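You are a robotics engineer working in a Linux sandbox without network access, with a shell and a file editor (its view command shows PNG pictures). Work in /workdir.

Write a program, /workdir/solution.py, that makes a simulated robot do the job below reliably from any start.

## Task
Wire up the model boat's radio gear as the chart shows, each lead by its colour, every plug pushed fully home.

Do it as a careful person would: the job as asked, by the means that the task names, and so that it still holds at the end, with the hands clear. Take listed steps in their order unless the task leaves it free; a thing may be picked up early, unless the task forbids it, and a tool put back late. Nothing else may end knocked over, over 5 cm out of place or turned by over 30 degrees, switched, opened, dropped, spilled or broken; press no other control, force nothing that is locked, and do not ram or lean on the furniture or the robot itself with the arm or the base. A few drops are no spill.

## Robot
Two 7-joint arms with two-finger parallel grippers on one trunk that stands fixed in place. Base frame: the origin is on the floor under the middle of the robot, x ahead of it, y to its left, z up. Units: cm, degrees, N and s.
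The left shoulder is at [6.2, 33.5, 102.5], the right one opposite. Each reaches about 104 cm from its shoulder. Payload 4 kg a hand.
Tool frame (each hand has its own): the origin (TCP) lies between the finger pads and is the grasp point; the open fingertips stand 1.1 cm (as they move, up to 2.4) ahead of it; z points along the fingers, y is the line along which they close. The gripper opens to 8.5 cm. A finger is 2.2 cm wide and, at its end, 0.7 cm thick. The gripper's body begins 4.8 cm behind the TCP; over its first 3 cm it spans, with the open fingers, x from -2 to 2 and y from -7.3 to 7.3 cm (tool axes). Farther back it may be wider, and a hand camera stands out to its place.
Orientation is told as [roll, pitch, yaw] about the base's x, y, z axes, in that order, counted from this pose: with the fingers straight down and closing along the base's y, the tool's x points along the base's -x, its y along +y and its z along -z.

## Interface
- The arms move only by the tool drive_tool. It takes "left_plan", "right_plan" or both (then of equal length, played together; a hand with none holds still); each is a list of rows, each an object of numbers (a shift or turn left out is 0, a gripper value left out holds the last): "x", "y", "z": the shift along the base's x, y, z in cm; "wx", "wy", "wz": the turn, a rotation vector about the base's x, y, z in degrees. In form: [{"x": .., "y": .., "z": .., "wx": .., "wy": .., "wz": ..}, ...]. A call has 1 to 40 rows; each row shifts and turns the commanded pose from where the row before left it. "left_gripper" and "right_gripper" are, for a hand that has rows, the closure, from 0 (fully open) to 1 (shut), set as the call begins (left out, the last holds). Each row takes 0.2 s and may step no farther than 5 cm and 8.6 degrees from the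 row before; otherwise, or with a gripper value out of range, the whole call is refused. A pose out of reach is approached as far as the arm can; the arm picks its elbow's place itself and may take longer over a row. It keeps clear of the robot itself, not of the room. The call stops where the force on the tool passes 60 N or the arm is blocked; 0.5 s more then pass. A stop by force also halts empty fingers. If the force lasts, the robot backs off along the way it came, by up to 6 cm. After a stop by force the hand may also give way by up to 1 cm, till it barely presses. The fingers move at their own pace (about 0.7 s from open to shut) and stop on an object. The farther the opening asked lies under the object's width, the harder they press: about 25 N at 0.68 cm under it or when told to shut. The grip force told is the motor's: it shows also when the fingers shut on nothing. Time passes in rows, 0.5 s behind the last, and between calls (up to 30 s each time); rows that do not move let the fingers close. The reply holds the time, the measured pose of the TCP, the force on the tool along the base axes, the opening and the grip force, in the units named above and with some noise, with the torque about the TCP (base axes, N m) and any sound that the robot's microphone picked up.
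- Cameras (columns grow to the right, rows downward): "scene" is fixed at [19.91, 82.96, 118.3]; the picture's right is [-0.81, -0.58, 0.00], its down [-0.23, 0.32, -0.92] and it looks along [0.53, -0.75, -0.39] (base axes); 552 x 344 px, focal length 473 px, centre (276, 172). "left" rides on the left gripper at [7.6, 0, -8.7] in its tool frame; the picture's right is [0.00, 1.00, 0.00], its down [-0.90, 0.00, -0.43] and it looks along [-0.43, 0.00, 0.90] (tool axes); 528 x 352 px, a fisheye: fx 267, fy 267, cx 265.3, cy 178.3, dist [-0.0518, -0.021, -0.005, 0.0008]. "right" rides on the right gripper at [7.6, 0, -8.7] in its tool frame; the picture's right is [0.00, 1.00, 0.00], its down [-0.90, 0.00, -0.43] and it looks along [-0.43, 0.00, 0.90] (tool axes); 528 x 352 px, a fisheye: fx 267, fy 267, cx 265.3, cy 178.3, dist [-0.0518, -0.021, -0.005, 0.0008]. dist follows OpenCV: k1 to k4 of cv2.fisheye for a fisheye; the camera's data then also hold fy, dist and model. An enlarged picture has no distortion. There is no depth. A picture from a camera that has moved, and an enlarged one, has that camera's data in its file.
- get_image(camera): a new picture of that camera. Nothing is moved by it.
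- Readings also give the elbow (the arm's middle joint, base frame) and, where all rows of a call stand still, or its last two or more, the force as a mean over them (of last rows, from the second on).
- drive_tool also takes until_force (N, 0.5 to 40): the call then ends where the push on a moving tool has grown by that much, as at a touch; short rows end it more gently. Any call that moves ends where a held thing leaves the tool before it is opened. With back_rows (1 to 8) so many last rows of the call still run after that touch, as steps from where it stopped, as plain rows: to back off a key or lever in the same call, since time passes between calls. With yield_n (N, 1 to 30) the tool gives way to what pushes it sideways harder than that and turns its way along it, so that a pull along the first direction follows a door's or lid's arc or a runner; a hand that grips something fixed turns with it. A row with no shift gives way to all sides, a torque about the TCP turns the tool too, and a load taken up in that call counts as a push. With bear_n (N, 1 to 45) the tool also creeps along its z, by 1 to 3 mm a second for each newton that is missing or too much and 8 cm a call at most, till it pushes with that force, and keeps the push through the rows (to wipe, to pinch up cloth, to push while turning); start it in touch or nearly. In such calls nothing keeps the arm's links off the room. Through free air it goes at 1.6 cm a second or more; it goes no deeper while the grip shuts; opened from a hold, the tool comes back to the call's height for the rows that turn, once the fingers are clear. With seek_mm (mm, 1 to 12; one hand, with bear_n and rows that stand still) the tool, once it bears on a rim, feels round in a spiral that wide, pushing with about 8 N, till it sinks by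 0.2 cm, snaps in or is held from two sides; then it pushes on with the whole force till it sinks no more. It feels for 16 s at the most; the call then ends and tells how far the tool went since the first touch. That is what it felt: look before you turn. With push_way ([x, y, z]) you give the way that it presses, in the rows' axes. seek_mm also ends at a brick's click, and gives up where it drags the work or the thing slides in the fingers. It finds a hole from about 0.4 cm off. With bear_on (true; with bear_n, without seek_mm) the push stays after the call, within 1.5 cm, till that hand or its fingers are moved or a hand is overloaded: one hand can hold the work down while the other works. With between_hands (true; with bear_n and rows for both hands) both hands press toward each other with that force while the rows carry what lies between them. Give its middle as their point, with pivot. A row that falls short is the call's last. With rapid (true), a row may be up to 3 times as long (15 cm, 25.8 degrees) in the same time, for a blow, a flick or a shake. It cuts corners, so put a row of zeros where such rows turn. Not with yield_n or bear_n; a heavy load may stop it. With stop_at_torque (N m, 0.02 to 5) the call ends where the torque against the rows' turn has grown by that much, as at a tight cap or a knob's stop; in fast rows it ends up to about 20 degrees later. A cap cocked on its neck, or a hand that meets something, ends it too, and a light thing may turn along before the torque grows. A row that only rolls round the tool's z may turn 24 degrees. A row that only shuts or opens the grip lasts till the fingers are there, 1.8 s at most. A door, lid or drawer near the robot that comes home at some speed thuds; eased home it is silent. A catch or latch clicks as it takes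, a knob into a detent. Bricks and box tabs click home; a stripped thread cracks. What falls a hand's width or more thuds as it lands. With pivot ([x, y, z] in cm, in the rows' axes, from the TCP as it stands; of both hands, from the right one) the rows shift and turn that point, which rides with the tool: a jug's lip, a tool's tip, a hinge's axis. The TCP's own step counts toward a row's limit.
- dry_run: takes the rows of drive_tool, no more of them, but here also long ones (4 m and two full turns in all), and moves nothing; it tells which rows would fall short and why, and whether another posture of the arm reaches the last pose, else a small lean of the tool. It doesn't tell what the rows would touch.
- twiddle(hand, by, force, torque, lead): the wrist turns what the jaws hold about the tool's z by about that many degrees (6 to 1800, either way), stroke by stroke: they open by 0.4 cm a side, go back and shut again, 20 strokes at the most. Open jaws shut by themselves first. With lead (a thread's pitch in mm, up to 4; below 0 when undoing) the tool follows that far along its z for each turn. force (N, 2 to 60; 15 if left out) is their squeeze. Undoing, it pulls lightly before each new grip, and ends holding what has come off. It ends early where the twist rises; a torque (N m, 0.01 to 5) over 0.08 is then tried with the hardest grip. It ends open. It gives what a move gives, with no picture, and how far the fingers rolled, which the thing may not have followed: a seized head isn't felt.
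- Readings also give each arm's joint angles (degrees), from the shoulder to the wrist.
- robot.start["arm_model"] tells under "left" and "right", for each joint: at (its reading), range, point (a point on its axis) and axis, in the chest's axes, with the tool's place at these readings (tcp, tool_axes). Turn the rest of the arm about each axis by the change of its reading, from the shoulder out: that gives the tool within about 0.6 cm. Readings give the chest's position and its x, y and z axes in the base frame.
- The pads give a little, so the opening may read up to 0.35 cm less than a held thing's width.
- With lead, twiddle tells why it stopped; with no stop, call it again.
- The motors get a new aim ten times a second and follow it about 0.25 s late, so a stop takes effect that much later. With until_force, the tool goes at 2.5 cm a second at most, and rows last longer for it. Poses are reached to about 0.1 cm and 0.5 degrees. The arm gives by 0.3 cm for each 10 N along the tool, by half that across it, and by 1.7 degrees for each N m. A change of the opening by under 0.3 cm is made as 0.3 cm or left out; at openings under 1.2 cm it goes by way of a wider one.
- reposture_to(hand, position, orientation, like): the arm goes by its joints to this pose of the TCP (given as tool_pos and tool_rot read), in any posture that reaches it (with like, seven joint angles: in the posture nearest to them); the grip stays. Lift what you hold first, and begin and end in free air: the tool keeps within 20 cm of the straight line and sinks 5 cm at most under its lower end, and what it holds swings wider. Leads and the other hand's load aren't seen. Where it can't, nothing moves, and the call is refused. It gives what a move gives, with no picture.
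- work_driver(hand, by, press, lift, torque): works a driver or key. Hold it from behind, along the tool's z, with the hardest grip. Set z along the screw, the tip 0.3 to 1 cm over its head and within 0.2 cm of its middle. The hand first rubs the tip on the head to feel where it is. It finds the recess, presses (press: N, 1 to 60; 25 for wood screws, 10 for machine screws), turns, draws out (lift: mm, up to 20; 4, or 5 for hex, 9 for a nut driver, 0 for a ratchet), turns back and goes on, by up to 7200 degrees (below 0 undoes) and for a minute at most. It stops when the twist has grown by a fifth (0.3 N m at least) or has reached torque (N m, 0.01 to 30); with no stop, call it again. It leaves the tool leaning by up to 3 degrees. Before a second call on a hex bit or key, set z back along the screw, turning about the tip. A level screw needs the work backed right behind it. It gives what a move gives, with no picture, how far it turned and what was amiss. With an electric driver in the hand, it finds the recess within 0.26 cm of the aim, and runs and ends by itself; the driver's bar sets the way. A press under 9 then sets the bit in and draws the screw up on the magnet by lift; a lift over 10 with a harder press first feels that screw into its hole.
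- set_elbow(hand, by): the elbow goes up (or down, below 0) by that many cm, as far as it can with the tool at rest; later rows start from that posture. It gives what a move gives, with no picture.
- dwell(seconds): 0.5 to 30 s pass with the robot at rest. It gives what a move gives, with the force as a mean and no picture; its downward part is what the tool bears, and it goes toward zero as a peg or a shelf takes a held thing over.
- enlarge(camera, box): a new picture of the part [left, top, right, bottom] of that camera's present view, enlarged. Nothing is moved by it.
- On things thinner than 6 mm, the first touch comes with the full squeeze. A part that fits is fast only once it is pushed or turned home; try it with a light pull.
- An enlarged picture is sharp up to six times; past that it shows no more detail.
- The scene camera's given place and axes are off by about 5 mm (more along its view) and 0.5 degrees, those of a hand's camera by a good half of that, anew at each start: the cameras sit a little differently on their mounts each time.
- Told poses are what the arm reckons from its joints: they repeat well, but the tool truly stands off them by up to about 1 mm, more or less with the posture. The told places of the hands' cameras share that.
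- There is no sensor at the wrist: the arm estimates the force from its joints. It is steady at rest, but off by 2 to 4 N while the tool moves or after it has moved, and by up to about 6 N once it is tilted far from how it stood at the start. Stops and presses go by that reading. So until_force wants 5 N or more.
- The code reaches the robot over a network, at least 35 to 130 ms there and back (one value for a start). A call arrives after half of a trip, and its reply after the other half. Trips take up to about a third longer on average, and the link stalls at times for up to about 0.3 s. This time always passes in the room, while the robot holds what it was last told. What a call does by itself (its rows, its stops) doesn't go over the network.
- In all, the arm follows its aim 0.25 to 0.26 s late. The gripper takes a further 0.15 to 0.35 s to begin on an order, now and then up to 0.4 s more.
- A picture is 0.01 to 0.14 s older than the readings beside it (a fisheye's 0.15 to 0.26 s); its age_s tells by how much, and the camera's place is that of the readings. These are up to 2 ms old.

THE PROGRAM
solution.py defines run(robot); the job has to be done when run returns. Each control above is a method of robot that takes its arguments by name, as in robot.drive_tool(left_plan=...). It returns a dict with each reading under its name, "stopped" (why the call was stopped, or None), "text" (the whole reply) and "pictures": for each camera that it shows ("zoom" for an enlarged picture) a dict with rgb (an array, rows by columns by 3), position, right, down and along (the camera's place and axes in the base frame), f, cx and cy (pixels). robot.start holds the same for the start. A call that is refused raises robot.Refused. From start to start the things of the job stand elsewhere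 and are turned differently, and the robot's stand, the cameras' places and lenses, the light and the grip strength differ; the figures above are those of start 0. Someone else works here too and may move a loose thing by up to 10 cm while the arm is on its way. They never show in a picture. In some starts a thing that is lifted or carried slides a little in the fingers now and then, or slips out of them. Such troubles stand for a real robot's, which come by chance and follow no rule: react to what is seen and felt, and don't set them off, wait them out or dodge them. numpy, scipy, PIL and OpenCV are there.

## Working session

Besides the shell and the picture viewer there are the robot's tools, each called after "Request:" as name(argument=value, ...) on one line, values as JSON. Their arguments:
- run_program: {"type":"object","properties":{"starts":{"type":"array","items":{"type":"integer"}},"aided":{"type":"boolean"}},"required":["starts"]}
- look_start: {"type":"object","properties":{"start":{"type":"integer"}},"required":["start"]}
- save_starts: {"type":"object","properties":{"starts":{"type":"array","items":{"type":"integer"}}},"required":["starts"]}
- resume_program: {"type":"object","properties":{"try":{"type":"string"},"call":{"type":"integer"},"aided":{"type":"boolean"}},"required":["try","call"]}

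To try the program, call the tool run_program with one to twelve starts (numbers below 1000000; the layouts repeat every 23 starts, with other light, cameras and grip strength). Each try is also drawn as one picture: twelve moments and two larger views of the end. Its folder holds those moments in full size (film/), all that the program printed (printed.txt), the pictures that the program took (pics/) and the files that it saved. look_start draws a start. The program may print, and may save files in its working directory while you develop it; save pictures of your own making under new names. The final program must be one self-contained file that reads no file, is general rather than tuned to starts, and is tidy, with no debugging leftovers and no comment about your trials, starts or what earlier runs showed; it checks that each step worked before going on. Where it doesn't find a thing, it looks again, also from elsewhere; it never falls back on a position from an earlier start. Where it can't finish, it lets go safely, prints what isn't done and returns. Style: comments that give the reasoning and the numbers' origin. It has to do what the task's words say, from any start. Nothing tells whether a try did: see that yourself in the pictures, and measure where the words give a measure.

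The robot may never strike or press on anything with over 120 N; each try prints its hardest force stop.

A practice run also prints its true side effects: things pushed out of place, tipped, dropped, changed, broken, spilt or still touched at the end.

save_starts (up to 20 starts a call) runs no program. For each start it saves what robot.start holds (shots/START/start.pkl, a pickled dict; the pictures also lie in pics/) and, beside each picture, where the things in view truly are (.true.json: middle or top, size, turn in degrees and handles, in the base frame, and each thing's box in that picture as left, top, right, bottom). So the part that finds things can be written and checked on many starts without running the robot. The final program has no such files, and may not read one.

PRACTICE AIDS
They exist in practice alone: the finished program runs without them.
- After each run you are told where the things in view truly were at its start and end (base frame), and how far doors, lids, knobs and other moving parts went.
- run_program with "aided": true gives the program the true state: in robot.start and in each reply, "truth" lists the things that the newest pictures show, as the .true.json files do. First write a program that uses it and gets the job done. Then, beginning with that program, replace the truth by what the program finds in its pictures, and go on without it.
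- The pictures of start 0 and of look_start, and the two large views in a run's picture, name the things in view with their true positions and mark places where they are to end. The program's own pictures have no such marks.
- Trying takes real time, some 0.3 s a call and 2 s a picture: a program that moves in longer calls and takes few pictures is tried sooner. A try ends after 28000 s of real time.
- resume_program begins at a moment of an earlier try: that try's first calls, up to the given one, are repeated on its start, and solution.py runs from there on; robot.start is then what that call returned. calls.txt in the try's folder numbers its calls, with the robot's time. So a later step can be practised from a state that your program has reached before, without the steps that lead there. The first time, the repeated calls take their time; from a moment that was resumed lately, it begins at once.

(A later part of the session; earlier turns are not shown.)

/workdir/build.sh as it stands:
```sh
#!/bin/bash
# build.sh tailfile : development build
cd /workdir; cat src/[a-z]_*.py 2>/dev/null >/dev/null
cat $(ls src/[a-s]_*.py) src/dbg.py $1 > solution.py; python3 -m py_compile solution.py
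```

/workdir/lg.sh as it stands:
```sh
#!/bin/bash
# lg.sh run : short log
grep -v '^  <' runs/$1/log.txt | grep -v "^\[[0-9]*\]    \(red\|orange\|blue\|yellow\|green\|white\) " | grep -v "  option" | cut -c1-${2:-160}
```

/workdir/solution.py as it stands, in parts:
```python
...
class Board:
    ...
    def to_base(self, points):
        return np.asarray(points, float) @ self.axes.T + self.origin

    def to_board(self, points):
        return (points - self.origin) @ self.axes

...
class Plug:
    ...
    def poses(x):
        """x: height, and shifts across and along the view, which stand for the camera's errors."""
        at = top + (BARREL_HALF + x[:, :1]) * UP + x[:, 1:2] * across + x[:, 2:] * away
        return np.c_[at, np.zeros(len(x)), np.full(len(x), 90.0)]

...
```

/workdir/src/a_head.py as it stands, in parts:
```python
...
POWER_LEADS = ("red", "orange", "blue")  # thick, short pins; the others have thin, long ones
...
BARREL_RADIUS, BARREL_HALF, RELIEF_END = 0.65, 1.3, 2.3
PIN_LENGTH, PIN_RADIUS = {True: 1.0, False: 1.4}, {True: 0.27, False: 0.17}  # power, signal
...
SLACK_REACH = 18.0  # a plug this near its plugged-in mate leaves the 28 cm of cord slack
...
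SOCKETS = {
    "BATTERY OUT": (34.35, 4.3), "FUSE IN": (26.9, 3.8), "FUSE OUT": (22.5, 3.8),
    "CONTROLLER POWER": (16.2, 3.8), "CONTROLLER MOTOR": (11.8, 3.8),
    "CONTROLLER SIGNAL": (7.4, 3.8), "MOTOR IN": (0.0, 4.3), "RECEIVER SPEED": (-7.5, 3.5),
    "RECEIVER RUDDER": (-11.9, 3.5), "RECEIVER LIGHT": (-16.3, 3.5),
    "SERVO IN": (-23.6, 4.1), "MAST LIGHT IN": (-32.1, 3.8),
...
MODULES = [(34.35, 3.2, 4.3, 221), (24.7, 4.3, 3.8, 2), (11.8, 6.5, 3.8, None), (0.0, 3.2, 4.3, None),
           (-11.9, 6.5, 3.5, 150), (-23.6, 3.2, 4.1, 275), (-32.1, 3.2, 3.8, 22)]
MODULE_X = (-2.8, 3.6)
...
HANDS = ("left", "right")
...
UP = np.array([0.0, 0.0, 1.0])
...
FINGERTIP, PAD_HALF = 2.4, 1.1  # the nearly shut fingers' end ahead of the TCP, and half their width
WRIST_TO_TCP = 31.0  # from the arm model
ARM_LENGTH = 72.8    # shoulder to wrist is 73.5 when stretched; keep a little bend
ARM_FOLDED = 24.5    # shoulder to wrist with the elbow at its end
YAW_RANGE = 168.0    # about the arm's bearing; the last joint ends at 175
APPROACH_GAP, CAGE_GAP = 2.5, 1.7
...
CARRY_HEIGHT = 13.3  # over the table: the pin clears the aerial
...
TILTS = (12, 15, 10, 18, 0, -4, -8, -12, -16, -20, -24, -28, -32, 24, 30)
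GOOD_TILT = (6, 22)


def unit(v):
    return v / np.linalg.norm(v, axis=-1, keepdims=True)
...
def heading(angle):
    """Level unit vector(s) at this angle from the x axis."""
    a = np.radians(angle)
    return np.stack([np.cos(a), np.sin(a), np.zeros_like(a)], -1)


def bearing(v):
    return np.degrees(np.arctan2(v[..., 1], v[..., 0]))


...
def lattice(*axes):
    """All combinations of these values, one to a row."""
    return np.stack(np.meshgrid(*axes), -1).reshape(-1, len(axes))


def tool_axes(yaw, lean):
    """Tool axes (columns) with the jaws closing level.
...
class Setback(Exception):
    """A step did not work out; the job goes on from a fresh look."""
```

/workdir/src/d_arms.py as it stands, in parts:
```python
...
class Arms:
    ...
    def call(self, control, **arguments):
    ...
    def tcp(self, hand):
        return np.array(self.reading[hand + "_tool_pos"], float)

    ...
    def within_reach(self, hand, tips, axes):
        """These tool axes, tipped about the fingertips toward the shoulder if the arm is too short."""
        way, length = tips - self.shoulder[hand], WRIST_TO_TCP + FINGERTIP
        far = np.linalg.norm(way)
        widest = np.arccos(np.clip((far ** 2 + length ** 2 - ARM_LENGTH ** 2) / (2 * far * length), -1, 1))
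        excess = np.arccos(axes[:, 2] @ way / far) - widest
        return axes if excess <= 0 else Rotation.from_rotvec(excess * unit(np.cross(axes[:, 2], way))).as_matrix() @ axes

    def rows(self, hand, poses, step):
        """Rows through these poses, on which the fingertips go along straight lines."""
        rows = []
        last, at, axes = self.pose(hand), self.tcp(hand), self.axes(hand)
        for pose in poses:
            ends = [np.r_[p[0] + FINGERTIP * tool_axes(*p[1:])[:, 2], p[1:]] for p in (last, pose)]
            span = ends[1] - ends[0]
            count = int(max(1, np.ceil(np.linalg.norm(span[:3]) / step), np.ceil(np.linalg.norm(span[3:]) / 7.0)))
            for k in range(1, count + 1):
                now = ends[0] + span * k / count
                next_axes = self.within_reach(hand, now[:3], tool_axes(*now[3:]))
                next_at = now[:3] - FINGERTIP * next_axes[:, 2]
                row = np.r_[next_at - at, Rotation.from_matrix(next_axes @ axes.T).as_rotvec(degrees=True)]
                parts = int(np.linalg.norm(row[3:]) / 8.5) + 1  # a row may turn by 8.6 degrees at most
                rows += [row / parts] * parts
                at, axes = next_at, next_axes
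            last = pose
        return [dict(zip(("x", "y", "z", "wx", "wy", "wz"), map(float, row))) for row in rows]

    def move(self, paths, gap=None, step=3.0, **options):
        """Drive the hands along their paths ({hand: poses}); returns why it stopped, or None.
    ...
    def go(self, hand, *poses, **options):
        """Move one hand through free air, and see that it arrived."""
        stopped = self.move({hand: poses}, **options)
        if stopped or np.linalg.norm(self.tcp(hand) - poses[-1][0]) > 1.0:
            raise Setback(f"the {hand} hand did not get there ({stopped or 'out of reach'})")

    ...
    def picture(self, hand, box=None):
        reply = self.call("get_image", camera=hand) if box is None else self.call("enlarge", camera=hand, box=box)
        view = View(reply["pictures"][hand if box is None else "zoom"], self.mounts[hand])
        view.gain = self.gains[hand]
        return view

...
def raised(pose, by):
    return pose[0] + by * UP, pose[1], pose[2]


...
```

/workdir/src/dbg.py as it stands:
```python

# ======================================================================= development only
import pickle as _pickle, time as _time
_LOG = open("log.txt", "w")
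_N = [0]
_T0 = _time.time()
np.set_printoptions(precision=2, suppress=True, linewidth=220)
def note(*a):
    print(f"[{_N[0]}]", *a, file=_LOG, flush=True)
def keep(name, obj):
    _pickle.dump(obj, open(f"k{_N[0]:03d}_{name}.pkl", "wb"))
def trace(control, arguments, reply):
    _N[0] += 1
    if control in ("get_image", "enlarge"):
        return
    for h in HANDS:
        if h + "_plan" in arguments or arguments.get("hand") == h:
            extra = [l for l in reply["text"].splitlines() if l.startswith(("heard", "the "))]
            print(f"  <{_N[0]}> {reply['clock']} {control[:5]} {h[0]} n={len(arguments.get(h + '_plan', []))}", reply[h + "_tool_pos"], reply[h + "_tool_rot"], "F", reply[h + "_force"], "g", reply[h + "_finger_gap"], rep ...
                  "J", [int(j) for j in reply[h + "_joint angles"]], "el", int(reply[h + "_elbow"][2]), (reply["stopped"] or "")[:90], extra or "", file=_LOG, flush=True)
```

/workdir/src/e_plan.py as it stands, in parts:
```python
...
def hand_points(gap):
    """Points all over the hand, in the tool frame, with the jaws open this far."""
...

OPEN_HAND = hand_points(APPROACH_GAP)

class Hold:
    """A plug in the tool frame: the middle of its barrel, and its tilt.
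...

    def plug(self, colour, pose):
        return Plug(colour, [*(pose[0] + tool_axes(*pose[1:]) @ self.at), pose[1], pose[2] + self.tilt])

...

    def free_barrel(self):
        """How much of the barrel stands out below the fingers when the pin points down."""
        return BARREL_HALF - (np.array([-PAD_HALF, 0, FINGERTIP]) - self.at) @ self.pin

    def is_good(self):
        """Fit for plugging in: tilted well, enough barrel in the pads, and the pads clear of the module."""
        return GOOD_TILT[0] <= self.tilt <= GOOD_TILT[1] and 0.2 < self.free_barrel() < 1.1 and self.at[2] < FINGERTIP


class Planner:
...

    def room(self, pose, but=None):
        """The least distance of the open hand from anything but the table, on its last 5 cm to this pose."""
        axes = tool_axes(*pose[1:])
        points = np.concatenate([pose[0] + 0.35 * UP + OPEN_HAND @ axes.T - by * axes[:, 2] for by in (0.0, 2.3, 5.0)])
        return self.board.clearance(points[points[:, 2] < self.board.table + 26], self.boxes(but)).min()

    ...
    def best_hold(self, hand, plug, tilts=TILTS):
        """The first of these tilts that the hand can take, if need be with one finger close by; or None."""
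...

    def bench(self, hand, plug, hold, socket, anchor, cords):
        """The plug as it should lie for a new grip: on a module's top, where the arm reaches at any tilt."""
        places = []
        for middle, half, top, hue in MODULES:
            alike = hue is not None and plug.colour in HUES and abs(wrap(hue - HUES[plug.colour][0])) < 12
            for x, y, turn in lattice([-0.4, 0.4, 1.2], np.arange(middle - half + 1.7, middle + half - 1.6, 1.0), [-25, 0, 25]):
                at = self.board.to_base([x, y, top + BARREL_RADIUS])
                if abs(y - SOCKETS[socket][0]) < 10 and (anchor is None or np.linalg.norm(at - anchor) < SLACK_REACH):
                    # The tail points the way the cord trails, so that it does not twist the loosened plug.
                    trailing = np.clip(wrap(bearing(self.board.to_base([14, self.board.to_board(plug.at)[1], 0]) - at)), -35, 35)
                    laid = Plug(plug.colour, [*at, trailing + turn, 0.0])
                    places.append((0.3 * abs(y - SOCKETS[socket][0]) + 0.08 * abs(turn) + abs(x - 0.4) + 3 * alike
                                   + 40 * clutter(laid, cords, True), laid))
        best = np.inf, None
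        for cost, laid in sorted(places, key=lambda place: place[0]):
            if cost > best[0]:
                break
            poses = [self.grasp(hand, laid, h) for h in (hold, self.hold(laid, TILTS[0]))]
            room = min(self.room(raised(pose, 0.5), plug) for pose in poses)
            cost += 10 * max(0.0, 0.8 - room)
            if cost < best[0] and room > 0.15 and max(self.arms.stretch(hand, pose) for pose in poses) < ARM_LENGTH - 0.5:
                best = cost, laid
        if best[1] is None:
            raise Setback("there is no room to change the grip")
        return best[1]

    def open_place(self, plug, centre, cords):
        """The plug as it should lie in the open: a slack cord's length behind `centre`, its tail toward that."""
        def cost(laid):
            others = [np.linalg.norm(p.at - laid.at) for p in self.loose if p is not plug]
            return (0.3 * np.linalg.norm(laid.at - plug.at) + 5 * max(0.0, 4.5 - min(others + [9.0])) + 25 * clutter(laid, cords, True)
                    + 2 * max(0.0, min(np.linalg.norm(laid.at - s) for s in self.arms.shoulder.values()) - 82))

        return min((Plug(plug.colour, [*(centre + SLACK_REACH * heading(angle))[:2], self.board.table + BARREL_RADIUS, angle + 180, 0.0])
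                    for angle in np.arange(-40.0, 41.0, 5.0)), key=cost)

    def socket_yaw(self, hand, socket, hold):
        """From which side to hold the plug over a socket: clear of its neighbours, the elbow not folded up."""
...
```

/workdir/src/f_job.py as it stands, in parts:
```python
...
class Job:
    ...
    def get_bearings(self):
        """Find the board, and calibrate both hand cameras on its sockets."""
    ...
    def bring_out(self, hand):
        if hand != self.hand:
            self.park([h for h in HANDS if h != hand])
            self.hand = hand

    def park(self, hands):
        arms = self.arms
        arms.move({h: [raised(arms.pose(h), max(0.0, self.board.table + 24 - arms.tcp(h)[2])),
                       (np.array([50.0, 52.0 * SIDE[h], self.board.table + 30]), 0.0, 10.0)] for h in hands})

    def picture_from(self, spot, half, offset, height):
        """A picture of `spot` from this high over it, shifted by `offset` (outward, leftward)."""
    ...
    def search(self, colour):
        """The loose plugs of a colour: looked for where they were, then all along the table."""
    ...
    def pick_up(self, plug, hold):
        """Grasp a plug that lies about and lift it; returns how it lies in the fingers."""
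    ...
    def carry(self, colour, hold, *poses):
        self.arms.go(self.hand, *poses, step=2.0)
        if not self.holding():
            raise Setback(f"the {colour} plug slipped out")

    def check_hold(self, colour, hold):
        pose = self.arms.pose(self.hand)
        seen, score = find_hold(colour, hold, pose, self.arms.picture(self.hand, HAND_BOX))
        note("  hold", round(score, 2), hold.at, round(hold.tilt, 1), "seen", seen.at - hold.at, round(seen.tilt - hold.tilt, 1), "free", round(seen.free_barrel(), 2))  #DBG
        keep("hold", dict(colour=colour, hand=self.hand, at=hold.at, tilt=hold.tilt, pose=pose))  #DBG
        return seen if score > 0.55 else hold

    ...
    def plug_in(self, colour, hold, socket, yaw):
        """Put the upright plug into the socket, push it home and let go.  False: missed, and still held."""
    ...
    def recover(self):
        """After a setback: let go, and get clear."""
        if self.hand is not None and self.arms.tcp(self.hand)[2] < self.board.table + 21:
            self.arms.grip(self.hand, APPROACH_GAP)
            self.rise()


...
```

```bash
cd /workdir; mkdir -p old; cp -r src old/src_012; python3 - <<'E'
import re
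def sub(f,a,b):
    s=open(f).read(); assert s.count(a)==1,(f,a,s.count(a)); open(f,'w').write(s.replace(a,b))
# arms: fold avoidance
sub('src/d_arms.py','''    def rows(self, hand, poses, step):''','''    def unfolded(self, hand, tips, yaw, lean, side):
        """This yaw, turned to that side of the arm as far as it takes to keep the elbow off its end."""
        for _ in range(40):
            if np.linalg.norm(tips - (WRIST_TO_TCP + FINGERTIP) * tool_axes(yaw, lean)[:, 2] - self.shoulder[hand]) < ARM_FOLDED:
                yaw += side
        return yaw

    def rows(self, hand, poses, step):''')
sub('src/d_arms.py','''        for pose in poses:
            ends''','''        side = 1 if poses[-1][1] + last[1] > 2 * self.outward(hand, at) else -1
        for pose in poses:
            ends''')
sub('src/d_arms.py','''self.within_reach(hand, now[:3], tool_axes(*now[3:]))''','''self.within_reach(hand, now[:3], tool_axes(self.unfolded(hand, now[:3], *now[3:], side), now[4]))''')
sub('src/d_arms.py','''        if stopped or np.linalg.norm(self.tcp(hand) - poses[-1][0]) > 1.0:
            raise Setback(f"the {hand} hand did not get there ({stopped or 'out of reach'})")''','''        tips = [at + FINGERTIP * tool_axes(yaw, lean)[:, 2] for at, yaw, lean in (self.pose(hand), poses[-1])]
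        if stopped or np.linalg.norm(tips[0] - tips[1]) > 1.0:
            raise Setback(f"the {hand} hand did not get there ({stopped or 'out of reach'})")''')
sub('src/a_head.py','ARM_FOLDED = 24.5 ','ARM_FOLDED = 25.2 ')
sub('src/e_plan.py','''    def free_barrel(self):''','''    def swivelled(self, tilt):
        """The hold after the plug has turned about the pads' middle."""
        ahead = self.at[0] / self.pin[0]
        return Hold(self.at + ahead * (Hold(self.at, tilt).pin - self.pin), tilt)

    def free_barrel(self):''')
s=open('src/e_plan.py').read()
a=s.index('    def bench('); b=s.index('    def open_place(')
s=s[:a]+'''    def wall(self, hand, colour, hold, socket):
        """Where on a module's back face to swivel a plug: the place for its pin's tip, and the hand's yaw."""
        places = []
        for middle, half, top, _ in MODULES:
            for y in np.arange(middle - half + 0.8, middle + half - 0.7, 0.8):
                tip = self.board.to_base([MODULE_X[1], y, top - 0.8])
                for yaw in (-20, -10, 0, 10, 20):
                    places.append((abs(y - SOCKETS[socket][0]) + 0.1 * abs(yaw - 0.6 * self.arms.outward(hand, tip)), tip, yaw))
        best = np.inf, None, None
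        for cost, tip, yaw in sorted(places, key=lambda place: place[0]):
            if cost > best[0]:
                break
            room = min(self.room(raised(h.on_tip(colour, tip, yaw, SWIVEL_LEAN), by), points=SHUT_HAND)
                       for h in (hold, hold.swivelled(TILTS[0] + 5)) for by in (-0.35, 3.0))
            cost += 12 * max(0.0, 0.9 - room)
            if cost < best[0] and room > 0.2:
                best = cost, tip, yaw
        if best[1] is None:
            raise Setback("there is no room to turn the plug in the fingers")
        return best[1:]

    def landing(self, sockets, cords):
        """A place for a lead's far plug: in the open, and within a slack cord's length of these points."""
        places = self.board.to_base(lattice(np.arange(14.0, 20.1), np.arange(-46.0, 47.0), 0.0))
        far = np.max([np.linalg.norm((places - s)[:, :2], axis=1) for s in sockets], axis=0)
        reach = np.min([np.linalg.norm(places - s, axis=1) for s in self.arms.shoulder.values()], axis=0)
        cost = (2 * np.maximum(0, far - SLACK_REACH - 2) + np.maximum(0, reach - 82) - np.minimum(cords.query(places[:, :2])[0], 8.0)
                + 0.3 * np.abs(self.board.to_board(places)[:, 0] - 17) + 0.1 * far)
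        return places[cost.argmin()]

'''+s[b:]
open('src/e_plan.py','w').write(s)
sub('src/e_plan.py','OPEN_HAND = hand_points(APPROACH_GAP)','OPEN_HAND, SHUT_HAND = hand_points(APPROACH_GAP), hand_points(2 * BARREL_RADIUS)')
sub('src/e_plan.py','def room(self, pose, but=None):','def room(self, pose, but=None, points=OPEN_HAND):')
sub('src/e_plan.py','0.35 * UP + OPEN_HAND @ axes.T - by','0.35 * UP + points @ axes.T - by')
sub('src/e_plan.py','''    def plug(self, colour, pose):''','''    def on_tip(self, colour, tip, yaw, lean):
        """The hand's pose that has the pin's tip at `tip`."""
        return tip - tool_axes(yaw, lean) @ (self.at + (BARREL_HALF + PIN_LENGTH[colour in POWER_LEADS]) * self.pin), yaw, lean

    def plug(self, colour, pose):''')
sub('src/a_head.py','GOOD_TILT = (6, 22)','GOOD_TILT = (6, 22)\nSWIVEL_LEAN = 47.0\nHANG_HEIGHT, HANG_OFFSET = 33.0, 7.0\nBUMP = 14.0')
E
cat > src/t_exp.py <<'E'
def run(robot):
    job = Job(robot)
    job.get_bearings()
    arms, board, planner = job.arms, job.board, job.planner
    for colour, socket, hand in (("orange", "FUSE OUT", "left"), ("green", "RECEIVER RUDDER", "right"), ("red", "FUSE IN", "left"), ("yellow", "RECEIVER SPEED", "right")):
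      try:
        top = board.socket(socket)
        plugs = job.search(colour)
        job.bring_out(hand)
        spot = board.to_base([17, SOCKETS[socket][0], 0])
        job.views = [job.picture_from(spot, 22.0, (0, 0), 34.0)]
        cords = job.cords(spot, 22.0, [board.table + 0.3], colour)
        plug = min(plugs, key=lambda p: p.at[0])
        hold = planner.best_hold(hand, plug, (0, -4, -8, -12, -16, -20, -24, -28, -32))
        note("EXP", colour, plug.pose, hold.tilt, truth_of(colour))
        hold = job.pick_up(plug, hold)
        planner.loose.remove(plug)
        tip, wyaw = planner.wall(hand, colour, hold, socket)
        land = planner.landing([top, tip], cords)
        note("wall", board.to_board(tip), wyaw, "landing", land)
        way = bearing(land - tip)
        start = arms.pose(hand)
        high = np.r_[(land - HANG_OFFSET * heading(way))[:2], board.table + HANG_HEIGHT]
        job.carry(colour, hold, raised(start, 12.0), hold.pose(high, way, 20 + hold.tilt))
        arms.call("dwell", seconds=1.0)
        arms.call("get_image", camera="scene"); note("hang", arms.pose(hand), truth_of(colour))
        job.views = [arms.picture(hand)]
        job.carry(colour, hold, hold.pose(high - 7 * UP + heading(way), way, 20 + hold.tilt))
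        arms.call("get_image", camera="scene"); note("touch", truth_of(colour))
        turning = board.to_base([8.0, board.to_board(tip)[1], CARRY_HEIGHT + 3])
        outward = arms.outward(hand, turning)
        job.carry(colour, hold, hold.pose(turning, outward, 12 + hold.tilt))
        arms.call("set_elbow", hand=hand, by=30)
        job.carry(colour, hold, hold.pose(turning, outward, 60 + hold.tilt))
        arms.call("get_image", camera="scene"); note("turned", truth_of(colour))
        for k in range(3):
            off = tip + 0.6 * heading(board.yaw)
            near = hold.on_tip(colour, off, wyaw, SWIVEL_LEAN)
            job.carry(colour, hold, raised(near, 6.0))
            arms.go(hand, near, step=1.0, until_force=BUMP)
            hold = job.check_hold(colour, hold)
            for f, t in enumerate(np.linspace(hold.tilt, TILTS[0], 4)):
                arms.move({hand: [hold.swivelled(t).on_tip(colour, tip + 0.1 * f * UP, wyaw, SWIVEL_LEAN)]}, step=0.15, until_force=28)
            arms.go(hand, (arms.tcp(hand) + 0.8 * heading(board.yaw) + 0.5 * UP, wyaw, SWIVEL_LEAN))
            hold = job.check_hold(colour, hold.swivelled(TILTS[0]))
            if hold.is_good():
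                break
        arms.call("get_image", camera="scene"); note("swivelled", truth_of(colour))
        yaw = planner.socket_yaw(hand, socket, hold)
        job.carry(colour, hold, raised(arms.pose(hand), 7.0), hold.pose(board.to_base([5.0, SOCKETS[socket][0], CARRY_HEIGHT - 0.3]), yaw, 90.0))
        hold = job.check_hold(colour, hold)
        job.plug_in(colour, hold, socket, yaw)
        arms.call("get_image", camera="scene"); note("done", truth_of(colour))
        job.picture_from(spot, 18.0, (-4, 0), 34.0); note("done", truth_of(colour))
      except Setback as e:
        note("SETBACK", e)
        job.recover()
    job.park(HANDS)
E
cat >> src/dbg.py <<'E'
_TRUTH = [[]]
def truth_of(colour):
    t = _TRUTH[0]
    t = t.get("things", t) if isinstance(t, dict) else t
    return [(x["centre"], x.get("yaw"), x.get("tilt")) for x in t if x["name"] == colour + " plug"]
def truth_hold(colour, pose):
    axes = tool_axes(*pose[1:]); out = ""
    for c, yaw, tilt in truth_of(colour):
        if np.linalg.norm(c - pose[0]) < 4 and tilt is not None:
            t = 90 - tilt; pitch = min((t, -t, 180 - t), key=lambda p: abs(p - pose[2] - 3))
            h = Hold((np.array(c) - pose[0]) @ axes, pitch - pose[2])
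            out += f"TRUE {h.at + (0.1 if colour not in POWER_LEADS else 0) * 0 * h.pin} {h.tilt:.1f}"
    return out
E
sed -i 's/^    _N\[0\] += 1$/    _N[0] += 1\n    if reply.get("truth") is not None: _TRUTH[0] = reply["truth"]/' src/dbg.py
sed -i 's/"free", round(seen.free_barrel(), 2))  #DBG/"free", round(seen.free_barrel(), 2), "=>", seen.at, round(seen.tilt, 1), truth_hold(colour, pose))  #DBG/' src/f_job.py
./build.sh src/t_exp.py; python3 -c "import ast;ast.parse(open('solution.py').read())"
```

```text
(no output)
```

Request:
run_program(starts=[0,3], aided=true)

```text
start 0: the program crashed; ended at 307 s after 183 calls; force stops 0; side effects: none; picture: runs/013_start0/film.png
truly, at the start (base frame, cm): red lead middle [84.5, 35.9, 74.2]; red plug middle [75.3, 37.2, 74.6], turned -81.0 degrees; red plug middle [76.2, 31.7, 74.6], turned -81.0 degrees; orange lead middle [81.6, 45.1, 74.2]; orange plug middle [72.5, 47.4, 74.6], turned -87.0 degrees; orange plug middle [72.8, 41.8, 74.6], turned -87.0 degrees; blue lead middle [85.1, 23.4, 74.2]; blue plug middle [76.0, 26.9, 74.6], turned -75.0 degrees; blue plug middle [77.4, 21.6, 74.6], turned -75.0 degrees; yellow lead middle [87.5, -5.6, 74.2]; yellow plug middle [79.5, -2.0, 74.6], turned -63.0 degrees; yellow plug middle [82.0, -6.9, 74.6], turned -63.0 degrees; green lead middle [82.8, -16.4, 74.2]; green plug middle [73.2, -16.1, 74.6], turned -75.0 degrees; green plug middle [74.7, -21.4, 74.6], turned -75.0 degrees; white lead middle [84.9, 12.0, 74.2]
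truly, at the end (base frame, cm): red lead middle [75.4, 39.4, 77.5]; red plug middle [66.5, 40.3, 76.9], turned -68.0 degrees; red plug middle [75.5, 49.5, 74.7], turned 0.0 degrees; orange lead middle [65.0, 39.4, 78.0]; orange plug middle [69.7, 36.8, 74.7], turned -179.0 degrees; orange plug middle [71.2, 43.6, 74.8], turned 118.0 degrees; blue lead middle [85.1, 23.4, 74.2]; blue plug middle [76.0, 26.9, 74.7], turned -75.0 degrees; blue plug middle [77.4, 21.6, 74.6], turned -75.0 degrees; yellow lead middle [87.5, -5.6, 74.2]; yellow plug middle [79.5, -1.9, 74.7], turned -63.0 degrees; yellow plug middle [82.0, -6.9, 74.7], turned -63.0 degrees; green lead middle [77.5, -1.8, 76.6]; green plug middle [68.0, 0.9, 75.8], turned 34.0 degrees; green plug middle [71.1, 1.7, 74.6], turned 71.0 degrees; white lead middle [84.9, 12.0, 74.2]
Traceback (most recent call last):
  File "solution.py", line 1353, in run
    note("EXP", colour, plug.pose, hold.tilt, truth_of(colour))
                                   ^^^^^^^^^
AttributeError: 'NoneType' object has no attribute 'tilt'

start 3: the program ran to its end; ended at 351 s after 222 calls; force stops 0; side effects: green lead a on the floor; green lead b on the floor; picture: runs/013_start3/film.png
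truly, at the start (base frame, cm): red lead middle [87.3, 19.4, 74.3]; red plug middle [79.0, 20.9, 74.6], turned -81.0 degrees; red plug middle [79.8, 15.4, 74.6], turned -81.0 degrees; orange lead middle [86.4, 29.2, 74.2]; orange plug middle [80.8, 36.7, 74.6], turned -126.0 degrees; orange plug middle [77.5, 32.2, 74.6], turned -126.0 degrees; blue lead middle [82.3, 5.8, 74.2]; blue plug middle [74.5, 11.0, 74.6], turned -106.0 degrees; blue plug middle [72.9, 5.7, 74.6], turned -106.0 degrees; yellow lead middle [82.2, -12.3, 74.2]; yellow plug middle [72.7, -13.9, 74.6], turned -64.0 degrees; yellow plug middle [75.2, -18.9, 74.6], turned -64.0 degrees; green lead middle [81.5, -25.1, 74.2]; green plug middle [72.0, -23.5, 74.6], turned -83.0 degrees; green plug middle [72.7, -29.0, 74.6], turned -83.0 degrees; white lead middle [81.3, -2.7, 74.2]
truly, at the end (base frame, cm): red lead middle [73.0, 36.0, 74.9]; red plug middle [73.7, 29.3, 74.8], turned 14.0 degrees; red plug middle [74.9, 28.1, 74.6], turned -4.0 degrees; orange lead middle [80.8, 17.6, 74.8]; orange plug middle [76.1, 24.3, 74.7], turned 6.0 degrees; orange plug middle [78.2, 19.9, 74.7], turned -24.0 degrees; blue lead middle [82.3, 5.8, 74.2]; blue plug middle [74.5, 11.0, 74.7], turned -107.0 degrees; blue plug middle [72.9, 5.7, 74.6], turned -106.0 degrees; yellow lead middle [76.9, -7.9, 75.0]; yellow plug middle [65.6, -5.8, 78.2], turned -85.0 degrees; yellow plug middle [78.9, -21.1, 74.7], turned -1.0 degrees; green lead middle [50.8, -62.5, 0.7]; green plug middle [57.4, -54.9, 0.7], turned -26.0 degrees; white lead middle [81.3, -2.7, 74.2]; white plug middle [72.7, 1.5, 74.6], turned -100.0 degrees
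```

```bash
cd /workdir; for r in 013_start0 013_start3; do ./lg.sh $r 230; done
```

```text
[25] calib [60.87 10.83 74.16 -0.12  0.03  0.06  0.11  0.09 -0.02 -0.06  0.02 -0.11 -0.1   0.05  0.02  0.08] 45 45 0.032
[25] views {'left': 7, 'right': 5}
[43] EXP orange [72.68 47.26 74.81  3.18  0.  ] 0 [([72.5, 47.4, 74.6], -87.0, 90), ([72.8, 41.8, 74.6], -87.0, 90)]
[45]   close 1.0 [-0.07 -0.02  0.   -0.17  0.  ]
[47]   touch -0.19
[50]   hold 0.87 [-0.36 -0.    1.79] 0.0 seen [-0.02  0.13 -0.07] -4.2 free 0.63 => [-0.38  0.13  1.72] -4.2 TRUE [-0.46 -0.04  1.81] -0.0
[50] wall [ 3.6 22.8  3. ] 0 landing [77.93 43.79 74.16]
[53] hang (array([ 72.04,  39.56, 108.95]), np.float64(37.03258070560332), np.float64(19.700208975587273)) [([72.2, 39.7, 107.1], -52.0, 70), ([78.2, 43.6, 78.9], 125.0, 4)]
[56] touch [([73.1, 40.2, 100.1], -52.0, 70), ([78.1, 44.7, 75.8], 128.0, 41)]
[60] turned [([68.9, 33.7, 90.3], -87.0, 30), ([84.7, 49.3, 75.1], 157.0, 66)]
[63]   hold 0.87 [-0.38  0.13  1.72] -4.2 seen [ 0.11 -0.01 -0.03] 1.1 free 0.51 => [-0.27  0.12  1.69] -3.1 TRUE [-0.47  0.02  1.77] -0.0
[69]   hold 0.65 [-0.27  0.12  1.76] 12 seen [ 0.44  0.01 -0.22] 24.5 free -0.24 => [0.17 0.13 1.54] 36.5 TRUE [-0.28 -0.07  2.03] 36.5
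[72]   hold 0.78 [0.17 0.13 1.54] 36.5 seen [ 0.53 -0.02 -0.44] 10.0 free -0.88 => [0.7 0.1 1.1] 46.4 TRUE [-0.3   0.03  1.99] 36.6
[78]   hold 0.59 [1.   0.1  1.63] 12 seen [-1.1   0.14  0.25] 0.6 free 0.21 => [-0.1   0.24  1.88] 12.6 TRUE [ 0.19 -0.    1.91] 41.2
[79] swivelled [([65.2, 33.7, 79.1], -80.0, 3), ([85.3, 47.0, 74.7], 117.0, 90)]
[80] SETBACK the left hand did not get there (out of reach)
[97] EXP green [ 73.55 -16.12  74.73 374.6   -0.94] 0 [([73.2, -16.1, 74.6], -75.0, 90), ([74.7, -21.4, 74.6], -75.0, 90)]
[99]   close 0.98 [ 0.09 -0.03  0.    0.14  0.  ]
[101]   touch -0.19
[104]   hold 0.83 [-0.38 -0.    1.9 ] -0.0 seen [-0.08  0.16  0.06] 0.0 free 0.67 => [-0.47  0.16  1.96] -0.0 TRUE [-0.78 -0.01  1.8 ] 2.0
[104] wall [  3.6 -10.4   2.7] 20 landing [74.85  2.8  74.16]
[107] hang (array([ 67.81,   1.27, 109.18]), np.float64(12.865962014421086), np.float64(19.900052624262607)) [([67.7, 1.3, 107.2], -75.0, 70), ([72.9, 2.3, 78.9], 98.0, 4)]
[110] touch [([68.6, 1.5, 100.2], -75.0, 70), ([74.3, 3.3, 75.9], 98.0, 42)]
[114] turned [([68.5, 0.4, 90.2], -57.0, 30), ([74.7, 3.6, 75.0], 96.0, 70)]
[117]   hold 0.83 [-0.47  0.16  1.96] -0.0 seen [-0.03  0.   -0.01] -0.3 free 0.7 => [-0.5   0.16  1.94] -0.3 TRUE [-0.76 -0.    1.81] -1.4
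[123]   hold 0.83 [-0.49  0.16  2.05] 12 seen [ 0.01  0.02 -0.1 ] -18.1 free 0.73 => [-0.48  0.18  1.95] -6.1 TRUE [-0.71  0.04  1.71] -6.7
[124] SETBACK the right hand did not get there (out of reach)
[135] EXP red [75.4  37.1  74.81  9.62  0.  ] 0 [([75.3, 37.2, 74.7], -81.0, 90), ([77.6, 30.3, 74.6], -74.0, 90)]
[137]   close 0.31 [-0.02 -0.02  0.   -0.39 -0.  ]
[139]   touch -0.16
[142]   hold 0.7 [-0.41 -0.    1.81] -0.0 seen [-0.06  0.11 -0.06] -3.7 free 0.72 => [-0.48  0.11  1.75] -3.7 TRUE [-0.51 -0.03  1.84] 0.0
[142] wall [ 3.6 26.8  3. ] 0 landing [75.95 50.79 74.16]
[145] hang (array([ 71.13,  45.47, 108.92]), np.float64(48.96840427399394), np.float64(20.000211253033832)) [([71.2, 45.6, 107.1], -39.0, 70), ([74.8, 50.2, 78.8], 137.0, 2)]
[148] touch [([72.0, 46.4, 100.1], -39.0, 70), ([75.1, 51.2, 75.9], 139.0, 36)]
[152] turned [([68.9, 37.7, 90.4], -82.0, 30), ([75.1, 49.7, 74.9], -7.0, 77)]
[155]   hold 0.84 [-0.48  0.11  1.75] -3.7 seen [ 0.15  0.04 -0.02] 0.8 free 0.56 => [-0.33  0.15  1.73] -2.9 TRUE [-0.47 -0.04  1.79] -0.0
[161]   hold 0.66 [-0.32  0.15  1.81] 12 seen [-0.56  0.12 -0.17] -17.5 free 1.16 => [-0.89  0.26  1.65] -5.5 TRUE [-0.39 -0.04  2.04] 35.3
[164]   hold 0.55 [-0.89  0.26  1.65] -5.5 seen [-0.22 -0.29 -0.03] -0.6 free 1.39 => [-1.11 -0.02  1.62] -6.1 TRUE [-0.36  0.02  2.03] 35.0
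[170]   hold 0.66 [-0.87  0.26  1.92] 12 seen [ 1.17 -0.17 -0.71] 26.2 free -0.54 => [0.3 0.1 1.2] 38.2 TRUE [-0.39 -0.01  2.05] 34.7
[172] SETBACK the left hand did not get there (stopped in row 8 (left hand): the force on the tool changed by as much as was asked; the commanded pose now lies on the row's line, as far along as the tool got)
[25] calib [60.7   1.02 74.09  0.09  0.36 -0.36 -0.16 -0.14 -0.27 -0.51 -0.08 -0.32 -0.25  0.17  0.26 -0.19] 64 64 0.063
[25] views {'left': 7, 'right': 7}
[44] EXP orange [ 77.37  32.25  74.74 324.26   0.  ] 0 [([80.8, 36.7, 74.6], -126.0, 90), ([77.5, 32.2, 74.6], -126.0, 90)]
[46]   close 1.0 [ 0.13 -0.08  0.   -0.4   0.  ]
[48]   touch -0.13
[51]   hold 0.87 [-0.4   0.    1.82] 0.0 seen [-0.04  0.06 -0.06] -4.0 free 0.69 => [-0.44  0.06  1.76] -4.0 TRUE [-0.4   0.02  1.75] 0.1
[51] wall [ 3.6 22.8  3. ] 0 landing [77.66 27.04 74.09]
[54] hang (array([ 70.66,  25.38, 108.89]), np.float64(13.299999999999997), np.float64(20.2)) [([75.5, 24.5, 78.8], 97.0, 6), ([70.9, 25.5, 107.1], -77.0, 70)]
[57] touch [([77.3, 25.1, 75.7], 100.0, 46), ([71.9, 25.7, 100.1], -77.0, 71)]
[61] turned [([77.4, 24.0, 75.1], 136.0, 65), ([68.6, 24.0, 90.4], -100.0, 31)]
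[64]   hold 0.91 [-0.44  0.06  1.76] -4.0 seen [ 0.08 -0.1  -0.05] -0.6 free 0.62 => [-0.36 -0.04  1.71] -4.6 TRUE [-0.42 -0.08  1.78] -0.9
[70]   hold 0.74 [-0.36 -0.04  1.81] 12 seen [-0.35 -0.    0.17] 9.7 free 0.78 => [-0.71 -0.04  1.99] 21.7 TRUE [-0.53 -0.04  1.65] 30.7
[71] swivelled [([70.6, 30.6, 74.7], -143.0, 90), ([64.8, 23.5, 79.5], -88.0, 14)]
[73]   hold 0.75 [-0.71 -0.04  1.99] 21.7 seen [ 0.31 -0.   -0.16] -2.0 free 0.45 => [-0.4  -0.04  1.83] 19.7 TRUE [-0.47  0.01  1.71] -15.1
[75]   hole [-0.01 -0.16  0.  ]
[78]   first 0.54 []
[80]   pushed [] [ 0.1  -0.09  0.44] 92.6
[83]   seat orange [0.11 0.07 0.01] [0.31] [0.]
[84] SETBACK the plug in FUSE OUT is not home
[99] EXP green [ 72.25 -23.42  74.65 367.03  -0.49] 0 [([72.0, -23.5, 74.6], -83.0, 90), ([72.7, -29.0, 74.6], -83.0, 90)]
[101]   close 0.99 [ 0.06  0.06  0.   -0.23 -0.  ]
[103]   touch -0.14
[106]   hold 0.84 [-0.45  0.    1.93] -0.3 seen [-0.13 -0.06  0.04] -0.9 free 0.79 => [-0.58 -0.06  1.97] -1.2 TRUE [-0.7  -0.01  1.76] 0.3
[106] wall [  3.6 -10.4   2.7] 10 landing [74.71 -8.96 74.09]
[109] hang (array([ 67.6 ,  -9.36, 109.15]), np.float64(2.1325807056033455), np.float64(19.700208975587266)) [([67.5, -9.4, 107.2], -88.0, 70), ([72.7, -8.1, 78.8], 94.0, 4)]
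[112] touch [([68.5, -9.2, 100.3], -87.0, 70), ([74.4, -8.1, 75.9], 87.0, 43)]
[116] turned [([68.5, -9.5, 90.3], -69.0, 30), ([74.7, -7.8, 75.0], 80.0, 70)]
[119]   hold 0.83 [-0.58 -0.06  1.97] -1.2 seen [-0.    0.01 -0.  ] 0.6 free 0.79 => [-0.59 -0.05  1.96] -0.7 TRUE [-0.79  0.01  1.78] -0.3
[125]   hold 0.59 [-0.57 -0.05  2.09] 12 seen [0.11 0.01 0.1 ] 22.6 free 0.66 => [-0.46 -0.04  2.2 ] 34.6 TRUE [-0.64 -0.02  2.02] 43.4
[128]   hold 0.74 [-0.46 -0.04  2.2 ] 34.6 seen [ 0.58 -0.02 -0.75] 22.9 free -0.16 => [ 0.12 -0.06  1.44] 57.6 TRUE [-0.67  0.03  2.01] 40.7
[133] SETBACK the right hand did not get there (out of reach)
[144] EXP red [78.84 20.95 74.74  8.26  0.  ] -4 [([79.1, 20.8, 74.6], -80.0, 90), ([79.8, 15.4, 74.6], -81.0, 90)]
[146]   close 1.0 [-0.16  0.28  0.    2.22  0.  ]
[149]   touch 0.36
[152]   hold 0.81 [-0.38 -0.    2.04] -4.2 seen [ 0.11 -0.03  0.01] 2.4 free 0.49 => [-0.28 -0.03  2.05] -1.8 TRUE [-0.35  0.01  2.29] -4.2
[152] wall [ 3.6 26.8  3. ] 0 landing [77.65 32.04 74.09]
[155] hang (array([ 70.52,  29.75, 109.13]), np.float64(17.468404273993926), np.float64(20.000211253033832)) [([70.9, 29.9, 106.8], -70.0, 74), ([78.0, 29.3, 78.9], 109.0, 3)]
[158] touch [([72.0, 30.3, 99.8], -70.0, 74), ([76.5, 27.9, 75.8], 100.0, 42)]
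[162] turned [([68.8, 27.9, 90.2], -91.0, 35), ([76.1, 27.9, 75.2], 53.0, 64)]
[165]   hold 0.88 [-0.28 -0.03  2.05] -1.8 seen [ 0.07  0.01 -0.07] -1.8 free 0.44 => [-0.21 -0.02  1.99] -3.5 TRUE [-0.43 -0.07  2.31] -4.1
[171]   hold 0.69 [-0.2  -0.02  2.04] 12 seen [ 0.77  0.02 -0.23] 15.7 free -0.45 => [ 0.57 -0.    1.82] 27.7 TRUE [-0.13 -0.    3.03] 25.9
[174]   hold 0.73 [ 0.57 -0.    1.82] 27.7 seen [0.01 0.   0.09] 0.4 free -0.41 => [0.58 0.   1.91] 28.1 TRUE [-0.1  -0.01  3.05] 28.1
[180]   hold 0.38 [0.64 0.   2.08] 12 seen [-1.05 -0.03 -0.03] -9.3 free 0.6 => [-0.41 -0.02  2.05] 2.7 
[181] SETBACK the red plug slipped out
[192] EXP yellow [ 72.97 -13.77  74.65  27.58   0.44] 0 [([72.8, -13.9, 74.7], -62.0, 90), ([74.8, -16.8, 74.7], -76.0, 90)]
[194]   close 1.0 [0.01 0.07 0.   0.01 0.  ]
[196]   touch -0.17
[199]   hold 0.86 [-0.4   0.    1.91] 0.1 seen [-0.03 -0.08 -0.02] -0.7 free 0.64 => [-0.43 -0.08  1.9 ] -0.6 TRUE [-0.66 -0.01  1.76] -0.4
[199] wall [ 3.6 -7.2  2.7] 20 landing [78.71 -9.96 74.09]
[202] hang (array([ 71.66,  -8.17, 108.98]), np.float64(-14.707185589912882), np.float64(20.201914848367615)) [([71.6, -8.2, 107.1], -105.0, 70), ([78.0, -7.7, 78.6], 82.0, 4)]
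[205] touch [([72.6, -8.4, 100.1], -105.0, 71), ([79.4, -8.4, 75.7], 75.0, 48)]
[209] turned [([68.6, -6.3, 90.1], -67.0, 31), ([79.9, -12.4, 75.0], 49.0, 71)]
[212]   hold 0.86 [-0.43 -0.08  1.9 ] -0.6 seen [-0.01  0.02 -0.01] -2.5 free 0.67 => [-0.44 -0.06  1.88] -3.1 TRUE [-0.68 -0.05  1.78] -2.1
[218]   hold 0.84 [-0.43 -0.06  2.  ] 12 seen [-0.01 -0.02 -0.13] -19.7 free 0.72 => [-0.44 -0.08  1.87] -7.7 TRUE [-0.69 -0.07  1.67] -6.8
[219] SETBACK the right hand did not get there (out of reach)
```

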